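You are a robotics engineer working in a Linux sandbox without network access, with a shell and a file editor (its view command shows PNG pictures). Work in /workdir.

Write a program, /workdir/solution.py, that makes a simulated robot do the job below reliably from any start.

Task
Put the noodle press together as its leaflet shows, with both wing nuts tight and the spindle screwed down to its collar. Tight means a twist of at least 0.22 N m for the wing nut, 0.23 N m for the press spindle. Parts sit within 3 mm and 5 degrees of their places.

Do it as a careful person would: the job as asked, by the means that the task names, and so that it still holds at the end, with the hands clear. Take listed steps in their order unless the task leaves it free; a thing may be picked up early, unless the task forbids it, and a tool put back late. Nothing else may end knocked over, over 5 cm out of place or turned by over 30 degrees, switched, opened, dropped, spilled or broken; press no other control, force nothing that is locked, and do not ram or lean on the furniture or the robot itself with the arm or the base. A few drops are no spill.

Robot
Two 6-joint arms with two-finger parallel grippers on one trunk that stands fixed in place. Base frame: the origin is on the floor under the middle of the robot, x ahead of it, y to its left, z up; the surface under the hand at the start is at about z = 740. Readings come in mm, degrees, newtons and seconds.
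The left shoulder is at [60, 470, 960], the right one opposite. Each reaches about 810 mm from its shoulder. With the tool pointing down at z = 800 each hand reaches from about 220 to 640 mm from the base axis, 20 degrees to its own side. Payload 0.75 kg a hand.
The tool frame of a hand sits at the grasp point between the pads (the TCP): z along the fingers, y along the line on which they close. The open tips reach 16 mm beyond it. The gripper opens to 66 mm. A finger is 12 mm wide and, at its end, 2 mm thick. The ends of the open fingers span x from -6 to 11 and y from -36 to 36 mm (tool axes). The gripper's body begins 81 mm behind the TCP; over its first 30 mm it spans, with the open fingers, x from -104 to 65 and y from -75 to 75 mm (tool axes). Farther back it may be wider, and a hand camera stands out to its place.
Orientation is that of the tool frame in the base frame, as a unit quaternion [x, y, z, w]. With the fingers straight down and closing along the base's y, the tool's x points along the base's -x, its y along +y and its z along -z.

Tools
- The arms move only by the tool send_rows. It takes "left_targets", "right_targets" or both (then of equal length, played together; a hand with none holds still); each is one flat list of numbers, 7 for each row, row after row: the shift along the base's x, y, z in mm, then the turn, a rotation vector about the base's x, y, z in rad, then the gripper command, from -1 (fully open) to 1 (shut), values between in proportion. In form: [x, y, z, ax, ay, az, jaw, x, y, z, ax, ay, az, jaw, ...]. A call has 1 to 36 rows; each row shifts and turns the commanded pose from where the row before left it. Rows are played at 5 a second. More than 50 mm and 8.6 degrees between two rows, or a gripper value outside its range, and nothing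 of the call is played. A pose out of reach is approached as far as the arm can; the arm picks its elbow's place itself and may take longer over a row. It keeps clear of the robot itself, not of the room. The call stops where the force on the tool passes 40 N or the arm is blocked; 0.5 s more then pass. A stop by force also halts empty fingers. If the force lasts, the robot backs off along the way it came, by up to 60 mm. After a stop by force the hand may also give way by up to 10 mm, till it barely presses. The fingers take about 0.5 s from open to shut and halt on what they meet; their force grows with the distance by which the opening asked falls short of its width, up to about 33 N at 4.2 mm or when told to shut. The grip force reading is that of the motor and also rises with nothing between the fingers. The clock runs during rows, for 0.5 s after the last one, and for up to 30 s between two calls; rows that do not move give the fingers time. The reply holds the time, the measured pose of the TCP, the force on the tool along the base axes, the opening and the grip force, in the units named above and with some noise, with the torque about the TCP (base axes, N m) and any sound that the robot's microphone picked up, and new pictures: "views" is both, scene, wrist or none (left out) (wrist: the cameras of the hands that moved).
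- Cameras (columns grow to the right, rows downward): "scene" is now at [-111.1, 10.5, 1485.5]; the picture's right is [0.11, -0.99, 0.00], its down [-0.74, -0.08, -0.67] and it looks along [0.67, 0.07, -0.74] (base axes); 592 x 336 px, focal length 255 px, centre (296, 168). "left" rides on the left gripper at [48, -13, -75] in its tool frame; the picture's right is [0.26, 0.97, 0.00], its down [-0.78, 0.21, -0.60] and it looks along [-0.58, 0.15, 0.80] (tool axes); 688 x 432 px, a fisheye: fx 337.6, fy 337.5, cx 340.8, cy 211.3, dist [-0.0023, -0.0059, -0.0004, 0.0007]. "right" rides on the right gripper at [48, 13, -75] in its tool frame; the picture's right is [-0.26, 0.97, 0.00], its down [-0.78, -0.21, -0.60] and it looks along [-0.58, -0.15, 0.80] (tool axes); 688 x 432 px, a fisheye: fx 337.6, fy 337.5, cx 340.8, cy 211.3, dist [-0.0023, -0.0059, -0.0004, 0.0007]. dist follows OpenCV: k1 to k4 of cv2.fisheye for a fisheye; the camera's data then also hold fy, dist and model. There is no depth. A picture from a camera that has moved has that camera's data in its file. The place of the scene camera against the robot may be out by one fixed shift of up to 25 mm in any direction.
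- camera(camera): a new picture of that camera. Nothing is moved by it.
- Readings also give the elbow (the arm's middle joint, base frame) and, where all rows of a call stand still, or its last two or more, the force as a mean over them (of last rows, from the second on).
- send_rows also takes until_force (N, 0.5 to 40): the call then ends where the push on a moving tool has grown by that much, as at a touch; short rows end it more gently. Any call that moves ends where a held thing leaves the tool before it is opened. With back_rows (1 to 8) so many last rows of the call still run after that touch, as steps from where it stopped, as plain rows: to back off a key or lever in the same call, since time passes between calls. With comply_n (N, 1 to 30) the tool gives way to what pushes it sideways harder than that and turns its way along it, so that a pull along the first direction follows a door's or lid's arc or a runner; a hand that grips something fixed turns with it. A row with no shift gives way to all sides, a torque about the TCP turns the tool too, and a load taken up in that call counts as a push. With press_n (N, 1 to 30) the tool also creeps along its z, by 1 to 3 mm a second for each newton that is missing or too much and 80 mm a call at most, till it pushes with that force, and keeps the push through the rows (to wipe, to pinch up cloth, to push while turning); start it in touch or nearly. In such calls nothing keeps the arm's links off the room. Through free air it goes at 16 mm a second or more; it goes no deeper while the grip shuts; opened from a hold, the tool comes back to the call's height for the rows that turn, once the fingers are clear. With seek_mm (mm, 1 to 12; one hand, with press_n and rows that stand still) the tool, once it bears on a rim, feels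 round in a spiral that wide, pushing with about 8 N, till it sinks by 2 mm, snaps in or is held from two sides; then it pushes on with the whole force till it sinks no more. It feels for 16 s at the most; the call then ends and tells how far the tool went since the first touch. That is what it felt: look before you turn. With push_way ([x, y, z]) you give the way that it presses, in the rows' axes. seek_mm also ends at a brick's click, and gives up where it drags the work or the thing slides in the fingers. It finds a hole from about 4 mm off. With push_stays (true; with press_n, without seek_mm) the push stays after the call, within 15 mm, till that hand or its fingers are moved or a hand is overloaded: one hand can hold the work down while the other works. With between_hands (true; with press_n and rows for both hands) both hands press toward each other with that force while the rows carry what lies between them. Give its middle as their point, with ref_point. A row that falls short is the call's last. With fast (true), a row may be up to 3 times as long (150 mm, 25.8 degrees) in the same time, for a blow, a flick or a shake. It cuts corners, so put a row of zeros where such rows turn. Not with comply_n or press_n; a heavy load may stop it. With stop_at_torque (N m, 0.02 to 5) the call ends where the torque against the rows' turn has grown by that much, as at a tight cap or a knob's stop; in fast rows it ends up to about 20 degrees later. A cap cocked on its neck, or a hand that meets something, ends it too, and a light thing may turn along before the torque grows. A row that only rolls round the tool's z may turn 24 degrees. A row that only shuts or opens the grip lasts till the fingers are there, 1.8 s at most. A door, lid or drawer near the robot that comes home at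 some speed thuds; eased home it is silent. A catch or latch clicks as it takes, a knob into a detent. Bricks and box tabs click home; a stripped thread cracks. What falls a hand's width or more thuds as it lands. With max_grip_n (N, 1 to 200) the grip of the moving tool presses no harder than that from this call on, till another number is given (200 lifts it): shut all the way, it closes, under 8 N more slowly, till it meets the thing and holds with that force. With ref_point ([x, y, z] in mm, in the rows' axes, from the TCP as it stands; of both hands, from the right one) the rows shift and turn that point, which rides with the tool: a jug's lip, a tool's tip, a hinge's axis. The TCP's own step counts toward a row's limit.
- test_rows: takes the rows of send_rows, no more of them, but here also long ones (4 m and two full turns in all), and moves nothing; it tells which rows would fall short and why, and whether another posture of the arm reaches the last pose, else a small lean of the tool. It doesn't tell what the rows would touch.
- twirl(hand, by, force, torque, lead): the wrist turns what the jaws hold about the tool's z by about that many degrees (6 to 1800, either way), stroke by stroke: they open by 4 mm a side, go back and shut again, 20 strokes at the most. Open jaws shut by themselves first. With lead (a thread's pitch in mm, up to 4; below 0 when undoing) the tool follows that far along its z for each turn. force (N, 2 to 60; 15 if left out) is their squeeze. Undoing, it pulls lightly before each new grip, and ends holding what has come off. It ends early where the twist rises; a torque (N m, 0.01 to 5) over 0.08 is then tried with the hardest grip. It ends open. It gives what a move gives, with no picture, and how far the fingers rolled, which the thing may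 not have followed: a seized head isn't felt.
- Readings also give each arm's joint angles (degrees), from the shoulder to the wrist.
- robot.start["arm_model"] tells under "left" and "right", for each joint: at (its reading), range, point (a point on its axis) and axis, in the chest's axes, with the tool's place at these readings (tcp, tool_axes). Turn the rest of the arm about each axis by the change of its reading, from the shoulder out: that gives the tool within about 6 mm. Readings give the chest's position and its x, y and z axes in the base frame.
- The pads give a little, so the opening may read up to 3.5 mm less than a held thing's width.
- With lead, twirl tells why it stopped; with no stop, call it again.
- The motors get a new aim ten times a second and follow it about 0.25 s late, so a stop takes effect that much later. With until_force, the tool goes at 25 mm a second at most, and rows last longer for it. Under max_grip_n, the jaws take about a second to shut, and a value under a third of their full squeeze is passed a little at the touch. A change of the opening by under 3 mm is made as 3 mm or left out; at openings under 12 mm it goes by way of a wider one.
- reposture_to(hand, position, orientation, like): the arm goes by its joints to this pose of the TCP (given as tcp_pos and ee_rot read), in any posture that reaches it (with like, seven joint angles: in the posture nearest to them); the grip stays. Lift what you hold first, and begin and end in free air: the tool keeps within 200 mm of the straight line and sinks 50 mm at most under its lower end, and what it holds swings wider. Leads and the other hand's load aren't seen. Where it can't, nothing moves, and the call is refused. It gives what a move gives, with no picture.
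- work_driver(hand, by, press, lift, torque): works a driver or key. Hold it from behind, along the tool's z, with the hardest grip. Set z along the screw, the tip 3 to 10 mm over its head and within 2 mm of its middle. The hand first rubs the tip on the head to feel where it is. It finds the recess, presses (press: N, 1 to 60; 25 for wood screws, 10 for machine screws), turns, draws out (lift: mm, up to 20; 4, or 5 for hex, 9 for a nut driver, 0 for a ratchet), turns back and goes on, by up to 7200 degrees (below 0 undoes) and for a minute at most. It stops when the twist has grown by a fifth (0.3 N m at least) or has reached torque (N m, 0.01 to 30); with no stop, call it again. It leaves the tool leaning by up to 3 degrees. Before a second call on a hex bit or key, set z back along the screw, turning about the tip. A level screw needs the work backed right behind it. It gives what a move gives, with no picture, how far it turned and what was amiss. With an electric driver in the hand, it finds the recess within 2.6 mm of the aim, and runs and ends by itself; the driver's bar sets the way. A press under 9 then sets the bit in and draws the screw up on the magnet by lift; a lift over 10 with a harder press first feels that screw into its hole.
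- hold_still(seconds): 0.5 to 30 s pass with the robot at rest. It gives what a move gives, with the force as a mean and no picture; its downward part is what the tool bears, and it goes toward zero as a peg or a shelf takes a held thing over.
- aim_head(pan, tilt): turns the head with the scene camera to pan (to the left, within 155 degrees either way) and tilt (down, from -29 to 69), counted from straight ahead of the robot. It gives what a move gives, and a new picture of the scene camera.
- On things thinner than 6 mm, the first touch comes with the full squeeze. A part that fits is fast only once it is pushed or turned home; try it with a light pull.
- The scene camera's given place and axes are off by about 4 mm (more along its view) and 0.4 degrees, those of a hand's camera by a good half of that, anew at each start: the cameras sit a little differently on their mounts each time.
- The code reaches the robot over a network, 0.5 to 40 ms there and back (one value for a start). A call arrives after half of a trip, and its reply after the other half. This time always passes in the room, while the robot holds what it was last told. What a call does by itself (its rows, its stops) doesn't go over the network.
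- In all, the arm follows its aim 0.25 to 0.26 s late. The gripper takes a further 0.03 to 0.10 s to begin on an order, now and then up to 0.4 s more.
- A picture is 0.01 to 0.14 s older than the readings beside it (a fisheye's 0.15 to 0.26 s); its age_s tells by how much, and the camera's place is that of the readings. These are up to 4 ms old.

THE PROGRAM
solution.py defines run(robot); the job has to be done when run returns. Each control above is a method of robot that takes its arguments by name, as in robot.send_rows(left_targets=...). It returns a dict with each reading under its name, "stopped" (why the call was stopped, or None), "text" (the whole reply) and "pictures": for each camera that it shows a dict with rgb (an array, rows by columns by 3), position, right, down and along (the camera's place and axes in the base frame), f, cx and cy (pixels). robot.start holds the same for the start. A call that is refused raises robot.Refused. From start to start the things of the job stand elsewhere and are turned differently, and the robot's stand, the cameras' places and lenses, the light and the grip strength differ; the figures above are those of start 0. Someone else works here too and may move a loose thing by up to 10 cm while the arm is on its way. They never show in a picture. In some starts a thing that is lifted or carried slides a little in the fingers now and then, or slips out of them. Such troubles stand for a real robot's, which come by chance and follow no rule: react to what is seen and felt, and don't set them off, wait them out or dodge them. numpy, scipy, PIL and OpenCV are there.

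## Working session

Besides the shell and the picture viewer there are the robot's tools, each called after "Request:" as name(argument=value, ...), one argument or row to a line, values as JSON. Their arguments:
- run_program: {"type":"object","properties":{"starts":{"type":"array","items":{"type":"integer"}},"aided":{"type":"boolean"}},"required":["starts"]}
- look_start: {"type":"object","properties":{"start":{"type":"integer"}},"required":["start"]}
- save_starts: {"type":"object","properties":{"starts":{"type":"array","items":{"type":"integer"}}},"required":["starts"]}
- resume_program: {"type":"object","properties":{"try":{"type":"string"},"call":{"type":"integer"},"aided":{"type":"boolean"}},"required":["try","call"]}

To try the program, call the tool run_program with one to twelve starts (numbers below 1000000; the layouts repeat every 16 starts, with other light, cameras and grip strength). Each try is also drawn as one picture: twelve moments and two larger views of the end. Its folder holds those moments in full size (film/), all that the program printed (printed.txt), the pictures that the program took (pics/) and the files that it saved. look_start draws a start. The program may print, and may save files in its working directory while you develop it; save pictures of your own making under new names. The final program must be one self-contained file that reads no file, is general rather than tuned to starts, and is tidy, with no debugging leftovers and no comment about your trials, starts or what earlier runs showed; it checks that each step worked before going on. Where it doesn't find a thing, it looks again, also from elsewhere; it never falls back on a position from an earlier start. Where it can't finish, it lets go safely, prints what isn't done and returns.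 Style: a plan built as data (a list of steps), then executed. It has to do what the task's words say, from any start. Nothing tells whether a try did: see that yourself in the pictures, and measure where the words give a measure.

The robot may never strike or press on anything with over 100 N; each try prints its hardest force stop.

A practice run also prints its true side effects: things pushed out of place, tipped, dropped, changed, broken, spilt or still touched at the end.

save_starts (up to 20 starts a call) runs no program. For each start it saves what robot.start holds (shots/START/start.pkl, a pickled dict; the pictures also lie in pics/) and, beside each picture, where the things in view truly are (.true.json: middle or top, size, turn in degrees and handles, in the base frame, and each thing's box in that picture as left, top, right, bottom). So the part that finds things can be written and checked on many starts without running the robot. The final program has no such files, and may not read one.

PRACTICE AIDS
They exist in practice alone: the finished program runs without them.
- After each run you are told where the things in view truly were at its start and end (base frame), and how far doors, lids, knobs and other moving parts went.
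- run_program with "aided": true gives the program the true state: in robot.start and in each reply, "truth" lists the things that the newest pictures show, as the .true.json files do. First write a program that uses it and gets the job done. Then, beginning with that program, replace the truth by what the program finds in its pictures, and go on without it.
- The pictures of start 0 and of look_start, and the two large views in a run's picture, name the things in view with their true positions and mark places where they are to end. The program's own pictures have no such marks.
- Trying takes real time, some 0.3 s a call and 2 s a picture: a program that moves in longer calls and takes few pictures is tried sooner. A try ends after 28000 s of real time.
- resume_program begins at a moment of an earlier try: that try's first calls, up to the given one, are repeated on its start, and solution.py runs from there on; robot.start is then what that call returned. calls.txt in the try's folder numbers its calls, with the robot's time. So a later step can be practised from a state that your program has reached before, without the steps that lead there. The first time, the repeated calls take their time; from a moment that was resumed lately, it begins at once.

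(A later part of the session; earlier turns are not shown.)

View /workdir/pics/a.png

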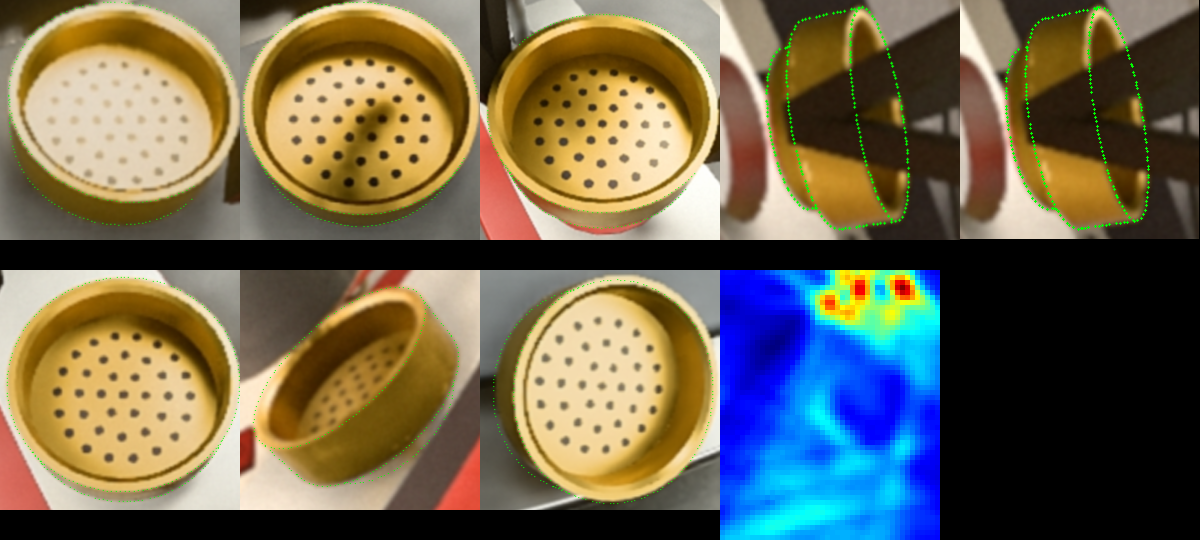

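```bash
cd /workdir && ls -la . src exp && wc -l src/*.py exp/harness.py && cat mk.sh && cat src/a_geometry.py src/b_shapes.py src/c_kit.py
```

```text
.:
total 208
drwxr-xr-x  9 agent agent  4096 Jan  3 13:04 .
drwxr-xr-x 22 root  root   4096 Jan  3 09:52 ..
-rw-r--r--  1 agent agent  1002 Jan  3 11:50 cl.py
-rw-r--r--  1 agent agent  2911 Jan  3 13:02 close.pkl
-rw-r--r--  1 agent agent   513 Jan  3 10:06 crop.py
-rw-r--r--  1 agent agent   348 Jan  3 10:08 dev.py
-rw-r--r--  1 agent agent  2592 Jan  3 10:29 devv.py
-rw-r--r--  1 agent agent  2912 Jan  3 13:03 dshots.py
drwxr-xr-x  2 agent agent  4096 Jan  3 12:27 exp
-rw-r--r--  1 agent agent   684 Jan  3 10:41 jl.py
-rw-r--r--  1 agent agent   709 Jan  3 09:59 lay.py
-rw-r--r--  1 agent agent   731 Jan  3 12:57 lg.py
-rwxr-xr-x  1 agent agent   262 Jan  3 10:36 mk.sh
-rw-r--r--  1 agent agent   587 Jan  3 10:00 mont.py
drwxr-xr-x  3 agent agent  4096 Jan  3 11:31 old
-rw-r--r--  1 agent agent  1088 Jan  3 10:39 ov.py
drwxr-xr-x  2 agent agent  4096 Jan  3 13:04 pics
drwxr-xr-x 41 agent agent  4096 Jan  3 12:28 runs
-rw-r--r--  1 agent agent  2559 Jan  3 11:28 sag.py
drwxr-xr-x 18 agent agent  4096 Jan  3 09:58 shots
-rw-r--r--  1 agent agent 88897 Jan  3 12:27 solution.py
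drwxr-xr-x  2 agent agent  4096 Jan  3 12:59 src
drwxr-xr-x  3 agent agent  4096 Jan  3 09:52 start0
-rw-r--r--  1 agent agent  1194 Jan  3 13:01 t1.py
-rw-r--r--  1 agent agent  1939 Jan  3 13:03 t2.py
-rw-r--r--  1 agent agent  2478 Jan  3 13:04 t3.py
-rw-r--r--  1 agent agent   348 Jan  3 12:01 t9.py
-rw-r--r--  1 agent agent  1344 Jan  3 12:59 tdet.py
-rw-r--r--  1 agent agent  2013 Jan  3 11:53 tplan.py
-rw-r--r--  1 agent agent  1181 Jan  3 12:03 why.py

exp:
total 96
drwxr-xr-x 2 agent agent 4096 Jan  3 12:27 .
drwxr-xr-x 9 agent agent 4096 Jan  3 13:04 ..
-rw-r--r-- 1 agent agent 1580 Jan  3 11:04 e10.py
-rw-r--r-- 1 agent agent  767 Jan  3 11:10 e11.py
-rw-r--r-- 1 agent agent 2347 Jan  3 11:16 e12.py
-rw-r--r-- 1 agent agent  888 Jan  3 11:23 e13.py
-rw-r--r-- 1 agent agent  834 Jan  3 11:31 e14.py
-rw-r--r-- 1 agent agent  999 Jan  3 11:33 e15.py
-rw-r--r-- 1 agent agent 1721 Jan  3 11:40 e16.py
-rw-r--r-- 1 agent agent 1977 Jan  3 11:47 e17.py
-rw-r--r-- 1 agent agent   92 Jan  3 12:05 e18.py
-rw-r--r-- 1 agent agent  867 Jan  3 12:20 e19.py
-rw-r--r-- 1 agent agent 2072 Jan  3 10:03 e2.py
-rw-r--r-- 1 agent agent  907 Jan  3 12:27 e20.py
-rw-r--r-- 1 agent agent 1243 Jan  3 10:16 e3.py
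-rw-r--r-- 1 agent agent  657 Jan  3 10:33 e4.py
-rw-r--r-- 1 agent agent 1113 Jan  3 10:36 e5.py
-rw-r--r-- 1 agent agent 1565 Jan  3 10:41 e6.py
-rw-r--r-- 1 agent agent 1490 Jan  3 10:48 e7.py
-rw-r--r-- 1 agent agent  868 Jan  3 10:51 e8.py
-rw-r--r-- 1 agent agent 1541 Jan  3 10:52 e9.py
-rw-r--r-- 1 agent agent 7808 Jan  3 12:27 harness.py
-rw-r--r-- 1 agent agent 1496 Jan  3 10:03 lib0.py

src:
total 120
drwxr-xr-x 2 agent agent  4096 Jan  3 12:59 .
drwxr-xr-x 9 agent agent  4096 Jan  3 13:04 ..
-rw-r--r-- 1 agent agent  2012 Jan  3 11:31 a_geometry.py
-rw-r--r-- 1 agent agent  9088 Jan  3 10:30 b_shapes.py
-rw-r--r-- 1 agent agent  4757 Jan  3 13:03 c_kit.py
-rw-r--r-- 1 agent agent 15032 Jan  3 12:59 d_vision.py
-rw-r--r-- 1 agent agent  3205 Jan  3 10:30 e_arm.py
-rw-r--r-- 1 agent agent  4592 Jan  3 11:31 f_belief.py
-rw-r--r-- 1 agent agent  5440 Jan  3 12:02 g_room.py
-rw-r--r-- 1 agent agent 13134 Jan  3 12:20 h_rig.py
-rw-r--r-- 1 agent agent 10539 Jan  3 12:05 i_grasps.py
-rw-r--r-- 1 agent agent  1091 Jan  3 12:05 j_layout.py
-rw-r--r-- 1 agent agent  4159 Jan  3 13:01 j_search.py
-rw-r--r-- 1 agent agent 11782 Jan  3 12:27 k_steps.py
   85 src/a_geometry.py
  173 src/b_shapes.py
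  101 src/c_kit.py
  292 src/d_vision.py
   74 src/e_arm.py
  102 src/f_belief.py
  115 src/g_room.py
  282 src/h_rig.py
  175 src/i_grasps.py
   19 src/j_layout.py
   77 src/j_search.py
  263 src/k_steps.py
  138 exp/harness.py
 1896 total
#!/bin/sh
# mk.sh [exp file]: build solution.py from src (+ harness + experiment)
cd /workdir; if [ -n "$1" ]; then cat src/*.py exp/harness.py exp/$1.py > solution.py; else cat src/*.py > solution.py; fi; python3 -m py_compile solution.py && rm -rf __pycache__
import numpy as np
import cv2
from scipy.spatial import ConvexHull, cKDTree
from scipy.spatial.transform import Rotation

# ------------------------------------------------------------------ geometry
# Lengths are in mm. A pose is a 4 x 4 matrix.
X, Y, Z = np.eye(3)


def unit(v):
    v = np.asarray(v, float)
    return v / np.maximum(np.linalg.norm(v, axis=-1, keepdims=True), 1e-12)


def rot(axis, degrees):
    return Rotation.from_rotvec(unit(axis) * np.radians(degrees)).as_matrix()


def rotvec(R):
    return Rotation.from_matrix(R[:3, :3]).as_rotvec()


def pose(p=(0, 0, 0), R=None):
    T = np.eye(4)
    T[:3, 3] = p
    if R is not None:
        T[:3, :3] = R
    return T


def inv(T):
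    return pose(-T[:3, :3].T @ T[:3, 3], T[:3, :3].T)


def apply(T, points):
    return np.asarray(points, float) @ T[:3, :3].T + T[:3, 3]


def shifted(T, by):
    return pose(by) @ T


def twist(d):
    """The pose of a shift d[:3] and a turn d[3:] (rad)."""
    return pose(d[:3], cv2.Rodrigues(np.array(d[3:6], float))[0])


def untwist(T):
    return np.r_[T[:3, 3], rotvec(T)]


def about(point, R):
    """The motion that turns by R about a point."""
    return pose(point - R @ point, R)


def angle_between(a, b):
    return np.degrees(np.arccos(np.clip(unit(a) @ unit(b), -1, 1)))


def align(a, b):
    """The smallest turn that takes direction a to direction b."""
    axis = np.cross(unit(a), unit(b))
    if np.linalg.norm(axis) < 1e-9:
        axis = np.cross(a, X if abs(unit(a)[0]) < 0.9 else Y)
    return rot(axis, angle_between(a, b))


def yaw_of(v):
    return np.degrees(np.arctan2(v[1], v[0]))


def wrap(degrees, period=360):
    return (degrees + period / 2) % period - period / 2


def cross_matrix(v):
    return np.array([[0, -v[2], v[1]], [v[2], 0, -v[0]], [-v[1], v[0], 0.0]])


def adjoint(T):
    """Takes a small twist in T's own frame to the same motion in T's parent frame."""
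    R = T[:3, :3]
    return np.block([[R, cross_matrix(T[:3, 3]) @ R], [np.zeros((3, 3)), R]])


# -------------------------------------------------------------------- shapes
NOTHING, GREY, RED, YELLOW, BLACK, WHITE = range(6)
SKIN = 0.15  # solids are this much smaller than their edges, so that an edge doesn't hide itself


def cylinder_span(o, d, centre, radius, z0, z1):
    """Where rays o + t d enter and leave a cylinder along z."""
    ox, oy = o[0] - centre[0], o[1] - centre[1]
    a = d[:, 0] ** 2 + d[:, 1] ** 2 + 1e-12
    b = (ox * d[:, 0] + oy * d[:, 1]) / a
    square = b * b - (ox * ox + oy * oy - radius * radius) / a
    half = np.sqrt(np.maximum(square, 0))
    dz = np.where(np.abs(d[:, 2]) < 1e-9, 1e-9, d[:, 2])
    ta, tb = (z0 - o[2]) / dz, (z1 - o[2]) / dz
    enter = np.maximum(-b - half, np.minimum(ta, tb))
    leave = np.minimum(-b + half, np.maximum(ta, tb))
    return enter, np.where(square > 0, leave, -np.inf)


def planes_span(o, d, normals, offsets):
    """Where rays o + t d enter and leave the convex solid normals . p <= offsets."""
    speed = d @ normals.T
    speed = np.where(np.abs(speed) < 1e-9, 1e-9, speed)
    t = (offsets - normals @ o) / speed
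    return np.where(speed < 0, t, -np.inf).max(1), np.where(speed > 0, t, np.inf).min(1)


class Shape:
    """A rigid thing: edge samples to match in pictures, and solids for hiding and for collisions."""

    def __init__(self, spacing=1.0):
        self.spacing = spacing
        self.samples = np.zeros((0, 16))  # point, tangent, length, radius, two face normals, weight, tag
        self.solids = []
        self.corners = np.zeros((0, 3))

    def _add(self, points, tangents, length, radius=0, faces=(0,) * 6, weight=1.0, tag=0):
        block = np.zeros((len(points), 16))
        block[:, :3], block[:, 3:6], block[:, 6], block[:, 7] = points, tangents, length, radius
        block[:, 8:14], block[:, 14], block[:, 15] = faces, weight, tag
        self.samples = np.vstack([self.samples, block])

    def line(self, a, b, radius=0, faces=(0,) * 6, margin=0.6, **how):
        """A straight edge or, with a radius, the two outlines of a rod."""
        a, b = np.array(a, float), np.array(b, float)
        length = np.linalg.norm(b - a)
        n = max(2, int(length / self.spacing))
        points = a + np.linspace(margin, length - margin, n)[:, None] * unit(b - a)
        for side in ([1, -1] if radius else [0]):
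            self._add(points, unit(b - a), length / n, side * radius, faces, **how)

    def ring(self, centre, z, radius, **how):
        n = max(24, int(2 * np.pi * radius / min(self.spacing, 1.0)))
        c, s = np.cos(np.arange(n) * 2 * np.pi / n), np.sin(np.arange(n) * 2 * np.pi / n)
        self._add(np.c_[centre[0] + radius * c, centre[1] + radius * s, np.full(n, z)],
                  np.c_[-s, c, 0 * c], 2 * np.pi * radius / n, **how)

    def _solid(self, kind, data, holes, colour, corners):
        self.solids.append((kind, data, holes, colour))
        self.corners = np.vstack([self.corners, corners])
        self.centre = (self.corners.min(0) + self.corners.max(0)) / 2
        self.radius = np.linalg.norm(self.corners - self.centre, axis=1).max()

    def drum(self, radius, z0, z1, colour, centre=(0, 0), bore=None, rings=(True, True), **how):
        """A cylinder along z; bore is (radius, from, to)."""
        self.line((*centre, z0), (*centre, z1), radius, **how)
        for z, shown in zip((z0, z1), rings):
            if shown:
                self.ring(centre, z, radius, **how)
        holes = []
        if bore:
            holes = [(centre, bore[0], bore[1] - 5 * (bore[1] <= z0), bore[2] + 5 * (bore[2] >= z1))]
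            for z in bore[1:]:
                self.ring(centre, z, bore[0], **how)
        corners = [(centre[0] + radius * np.cos(a), centre[1] + radius * np.sin(a), z)
                   for a in np.arange(8) * np.pi / 4 for z in (z0, z1)]
        self._solid("drum", (centre, radius, z0, z1), holes, colour, corners)

    def box(self, low, high, colour, rounding=0, holes=(), **how):
        """A box; holes are (x, y, radius) and go through it along z."""
        ends = np.array([low, high], float)
        normals, offsets = [*np.eye(3), *-np.eye(3)], [*ends[1], *-ends[0]]
        for k in range(3):
            i, j = (k + 1) % 3, (k + 2) % 3
            for si in (0, 1):
                for sj in (0, 1):
                    ni, nj = np.eye(3)[i] * (2 * si - 1), np.eye(3)[j] * (2 * sj - 1)
                    edge = np.zeros((2, 3))
                    edge[:, i], edge[:, j], edge[:, k] = ends[si, i], ends[sj, j], ends[:, k]
                    self.line(*(edge - rounding * (ni + nj)), rounding, (*ni, *nj), 0.6 + rounding, **how)
                    if rounding:
                        normals.append(unit(ni + nj))
                        offsets.append(normals[-1] @ edge[0] - 0.6 * rounding)
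        for x, y, radius in holes:
            for z in ends[:, 2]:
                self.ring((x, y), z, radius, weight=2.0)
        holes = [((x, y), radius, low[2] - 5, high[2] + 5) for x, y, radius in holes]
        corners = [(x, y, z) for x in ends[:, 0] for y in ends[:, 1] for z in ends[:, 2]]
        self._solid("planes", (np.array(normals), np.array(offsets)), holes, colour, corners)

    def hull(self, points, colour):
        """A convex solid round the points, without edges."""
        planes = np.unique(ConvexHull(points).equations.round(6), axis=0)
        self._solid("planes", (planes[:, :3], -planes[:, 3]), [], colour, points)

    def cast(self, o, d, grow=0.0):
        """Distance to, and colour of, the first solid along each of the rays from o."""
        depth, colour = np.full(len(d), np.inf), np.zeros(len(d), int)
        along = d @ (self.centre - o)
        near = np.flatnonzero(np.sum((self.centre - o) ** 2) - np.maximum(along, 0) ** 2 < (self.radius + grow + 2) ** 2)
        if not len(near):
            return depth, colour
        d, grow = d[near], grow - SKIN
        for kind, data, holes, its_colour in self.solids:
            if kind == "drum":
                enter, leave = cylinder_span(o, d, data[0], data[1] + grow, data[2] - grow, data[3] + grow)
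            else:
                enter, leave = planes_span(o, d, data[0], data[1] + grow)
            for centre, radius, z0, z1 in holes:
                h0, h1 = cylinder_span(o, d, centre, max(radius - grow, 0), z0 + grow, z1 - grow)
                enter = np.where((h0 <= enter) & (enter < h1), h1, enter)
            hit = (enter < leave) & (enter > 0) & (enter < depth[near])
            depth[near[hit]], colour[near[hit]] = enter[hit], its_colour
        return depth, colour

    def distance(self, points):
        """A lower bound of each point's distance to the shape (below 0 inside)."""
        best = np.full(len(points), np.inf)
        for kind, data, _, _ in self.solids:
            if kind == "drum":
                out = np.hypot(points[:, 0] - data[0][0], points[:, 1] - data[0][1]) - data[1]
                up = np.maximum(data[2] - points[:, 2], points[:, 2] - data[3])
                gap = np.where((out > 0) & (up > 0), np.hypot(out, up), np.maximum(out, up))
            else:
                gap = (points @ data[0].T - data[1]).max(1)
            best = np.minimum(best, gap)
        return best

    def surface(self, reach):
        """Points on the surface, so that none of it is farther than about reach from one of them."""
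        low, high = self.corners.min(0), self.corners.max(0)
        grid = np.meshgrid(*(np.arange(a - reach, b + reach, reach / 2.5) for a, b in zip(low, high)))
        points = np.stack(grid, -1).reshape(-1, 3)
        points = points[np.abs(self.distance(points) - reach / 4) < reach / 4]
        for _ in range(4):
            gap = self.distance(points)
            points = points - gap[:, None] * unit(np.array([self.distance(points + 0.01 * a) - gap for a in (X, Y, Z)]).T)
        points = np.vstack([self.corners, points[np.argsort(-np.linalg.norm(points - self.centre, axis=1))]])
        tree, covered, chosen = cKDTree(points), np.zeros(len(points), bool), []
        for k, point in enumerate(points):
            if not covered[k] or k < len(self.corners):
                chosen.append(point)
                covered[tree.query_ball_point(point, reach)] = True
        return np.array(chosen)

    def edges_from(self, eye):
        """The edge samples as seen from a point, hidden ones included."""
        s = self.samples
        curved = np.flatnonzero(s[:, 7])
        if not len(curved):
            return s
        s = s.copy()
        c = s[curved]
        to_eye = eye - c[:, :3]
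        to_eye -= np.sum(to_eye * c[:, 3:6], 1, keepdims=True) * c[:, 3:6]
        lean = np.minimum(np.abs(c[:, 7]) / np.linalg.norm(to_eye, axis=1), 1)[:, None]
        normal = lean * unit(to_eye) + np.sign(c[:, 7:8]) * np.sqrt(1 - lean ** 2) * np.cross(c[:, 3:6], unit(to_eye))
        s[curved, :3] += np.abs(c[:, 7:8]) * normal
        keep = np.ones(len(s), bool)
        keep[curved] = (np.sum(normal * c[:, 8:11], 1) >= 0) & (np.sum(normal * c[:, 11:14], 1) >= 0) & (lean[:, 0] < 1)
        return s[keep]


# ------------------------------------------------------------------- the kit
D = dict(rod=70, plate=18.4, round=3.3, post=75, post_r=10.8, foot_r=15.8, rod_r=3.8, stand_r=2, sock_r=17.8, sock=46,
         hx=34, hy=8, h0=64.5, h1=82, hr=5, col_r=8.7, col0=36, col1=43, neck=5.8, sl_r=10.7, sl_b=5.1,
         cr_hole=4.6, cr_big=24.3, bar_hole=4.5, bar_mid=6, die_r=29, die_b=26.4, die_step=8, die_foot=24, die_floor=8.5,
         ba_r=24.4, ba_b=21.4, pi_r=20.5, pi_seat=7, hub_r=9, hub=12, nut_b=5.1, wing=2, w0=2.6, w1=9.5, w2=21.8, w3=12, w4=15,
         tip=20, hub0=0, die_fb=25, die_top=24, pi_c=2, pi_cr=18.5, sl1=58, sl2=8, sp=-50, board_r=4)


def make_kit(D):
    K = {}
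    s = K["base"] = Shape(2.0)
    s.box((-60, -105, 0), (60, 105, D['plate']), RED, D['round'])
    for y in (D['rod'], -D['rod']):
        s.drum(D['post_r'], D['plate'] + 6, D['post'], RED, (0, y), rings=(False, True), weight=0.6)
        s.ring((0, y), D['plate'], D['foot_r'], weight=0.6)
        s.drum(D['rod_r'], D['post'], 210, GREY, (0, y), rings=(False, True), tag=1)
    s = K["board"] = Shape(5.0)
    s.box((-170, -370, -12), (170, 370, 0), GREY, D['board_r'], weight=0.5)
    s = K["stand"] = Shape(2.0)
    s.box((-35, -75, 0), (35, 75, 10), YELLOW, D['stand_r'])
    s.drum(D['sock_r'], 10, D['sock'], YELLOW, (0, D['sp']), weight=0.6)
    s = K["spindle"] = Shape()
    s.box((-D['hy'], -D['hx'], D['h0']), (D['hy'], D['hx'], D['h1']), YELLOW, D['hr'])
    s.drum(D['col_r'], D['col0'], D['col1'], GREY)
    s.drum(D['neck'], 0, D['h0'], GREY, rings=(True, False))
    s = K["sleeve"] = Shape()
    s.drum(D['sl_r'], 0, 90, BLACK, bore=(D['sl_b'], 0, 90))
    s = K["cradle"] = Shape()
    s.box((-31, -88, 0), (31, 88, 14), GREY, holes=[(0, D['rod'], D['cr_hole']), (0, -D['rod'], D['cr_hole']), (0, 0, D['cr_big'])])
    s = K["bar"] = Shape()
    s.box((-16, -88, 0), (16, 88, 16), RED, holes=[(0, D['rod'], D['bar_hole']), (0, -D['rod'], D['bar_hole']), (0, 0, D['bar_mid'])])
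    s = K["die"] = Shape()
    s.drum(D['die_foot'], 0, D['die_step'], YELLOW, rings=(True, False))
    s.drum(D['die_r'], D['die_step'], D['die_top'], YELLOW, bore=(D['die_b'], D['die_floor'], D['die_top']))
    s = K["barrel"] = Shape()
    s.drum(D['ba_r'], 0, 75, GREY, bore=(D['ba_b'], 0, 75))
    s = K["piston"] = Shape()
    s.drum(D['pi_r'], 0, 58 - D['pi_c'], WHITE)
    s.drum(D['pi_cr'], 58 - D['pi_c'], 58, WHITE, rings=(False, True), weight=0.5)
    s.ring((0, 0), 58, D['pi_seat'], weight=0.5)
    s = K["nut"] = Shape(0.7)
    s.drum(D['hub_r'], D['hub0'], D['hub'], YELLOW, bore=(D['nut_b'], D['hub0'], D['hub']))
    outline = np.array([(D['hub_r'] - 0.3, D['w0']), (D['tip'], D['w1']), (D['tip'], D['w2']), (D['w3'], D['w2']), (D['hub_r'] - 0.3, D['w4'])])
    for side in (1, -1):
        faces = [np.c_[side * outline[:, 0], np.full(5, y), outline[:, 1]] for y in (D['wing'], -D['wing'])]
        s.hull(np.vstack(faces), YELLOW)
        for face in faces:
            for a, b in zip(face, face[1:]):
                s.line(a, b)
        for a, b in zip(faces[0][1:4], faces[1][1:4]):
            s.line(a, b)
    return K


KIT = make_kit(D)


def kind_of(name):
    return name.split()[0]


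def shape_of(name):
    return KIT[kind_of(name)]


def finger_shape(side):
    """A finger, with the inner edge of its tip in the plane y = 0 of the tool frame."""
    shape, mirror = Shape(0.5), np.array([1, side, 1])
    tip = np.array([(-1.34, 0, 16.3), (8.35, 0, 16.4), (8.35, 2.3, 16.4), (-1.34, 2.3, 16.3)]) * mirror
    knuckle = np.array([(-21.5, 5.6, -39), (19.7, 5.6, -39), (19.7, 25.6, -39), (-21.5, 22, -39)]) * mirror
    shape.hull(np.vstack([tip, knuckle]), BLACK)
    shape.hull(np.array([(x, y, z) for x in (-22, 25) for y, z in ((4, -39), (30, -39), (0, -81), (35, -81))]) * mirror, BLACK)
    shape.line(tip[0], tip[1], margin=1.5)
    for corner, share in ((0, 0.83), (2, 0.48)):
        shape.line(tip[corner], tip[corner] + share * (knuckle[corner] - tip[corner]), margin=1.5)
    return shape


FINGERS = {side: finger_shape(side) for side in (1, -1)}


def palm_shape():
    """The gripper's body in the tool frame: rail, motor, the tall block on its back, and the camera."""
    shape = Shape(4.0)
    for low, high in (((-28, -75, -115), (25, 75, -81)), ((-30, -32, -220), (28, 32, -115)),
                      ((-60, -15, -135), (-28, 15, -108)), ((25, -21, -100), (62, 21, -70))):
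        shape.box(low, high, BLACK)
    shape.hull(np.array([(x, y, z) for x, z in ((-104, -86), (-55, -108), (-55, -135), (-104, -135)) for y in (-23, 23)]), BLACK)
    return shape


def block(low, high):
    shape = Shape(20.0)
    shape.box(low, high, BLACK)
    return shape


PALM = palm_shape()
LINK = block((-28, -28, -20), (28, 28, 300))
```

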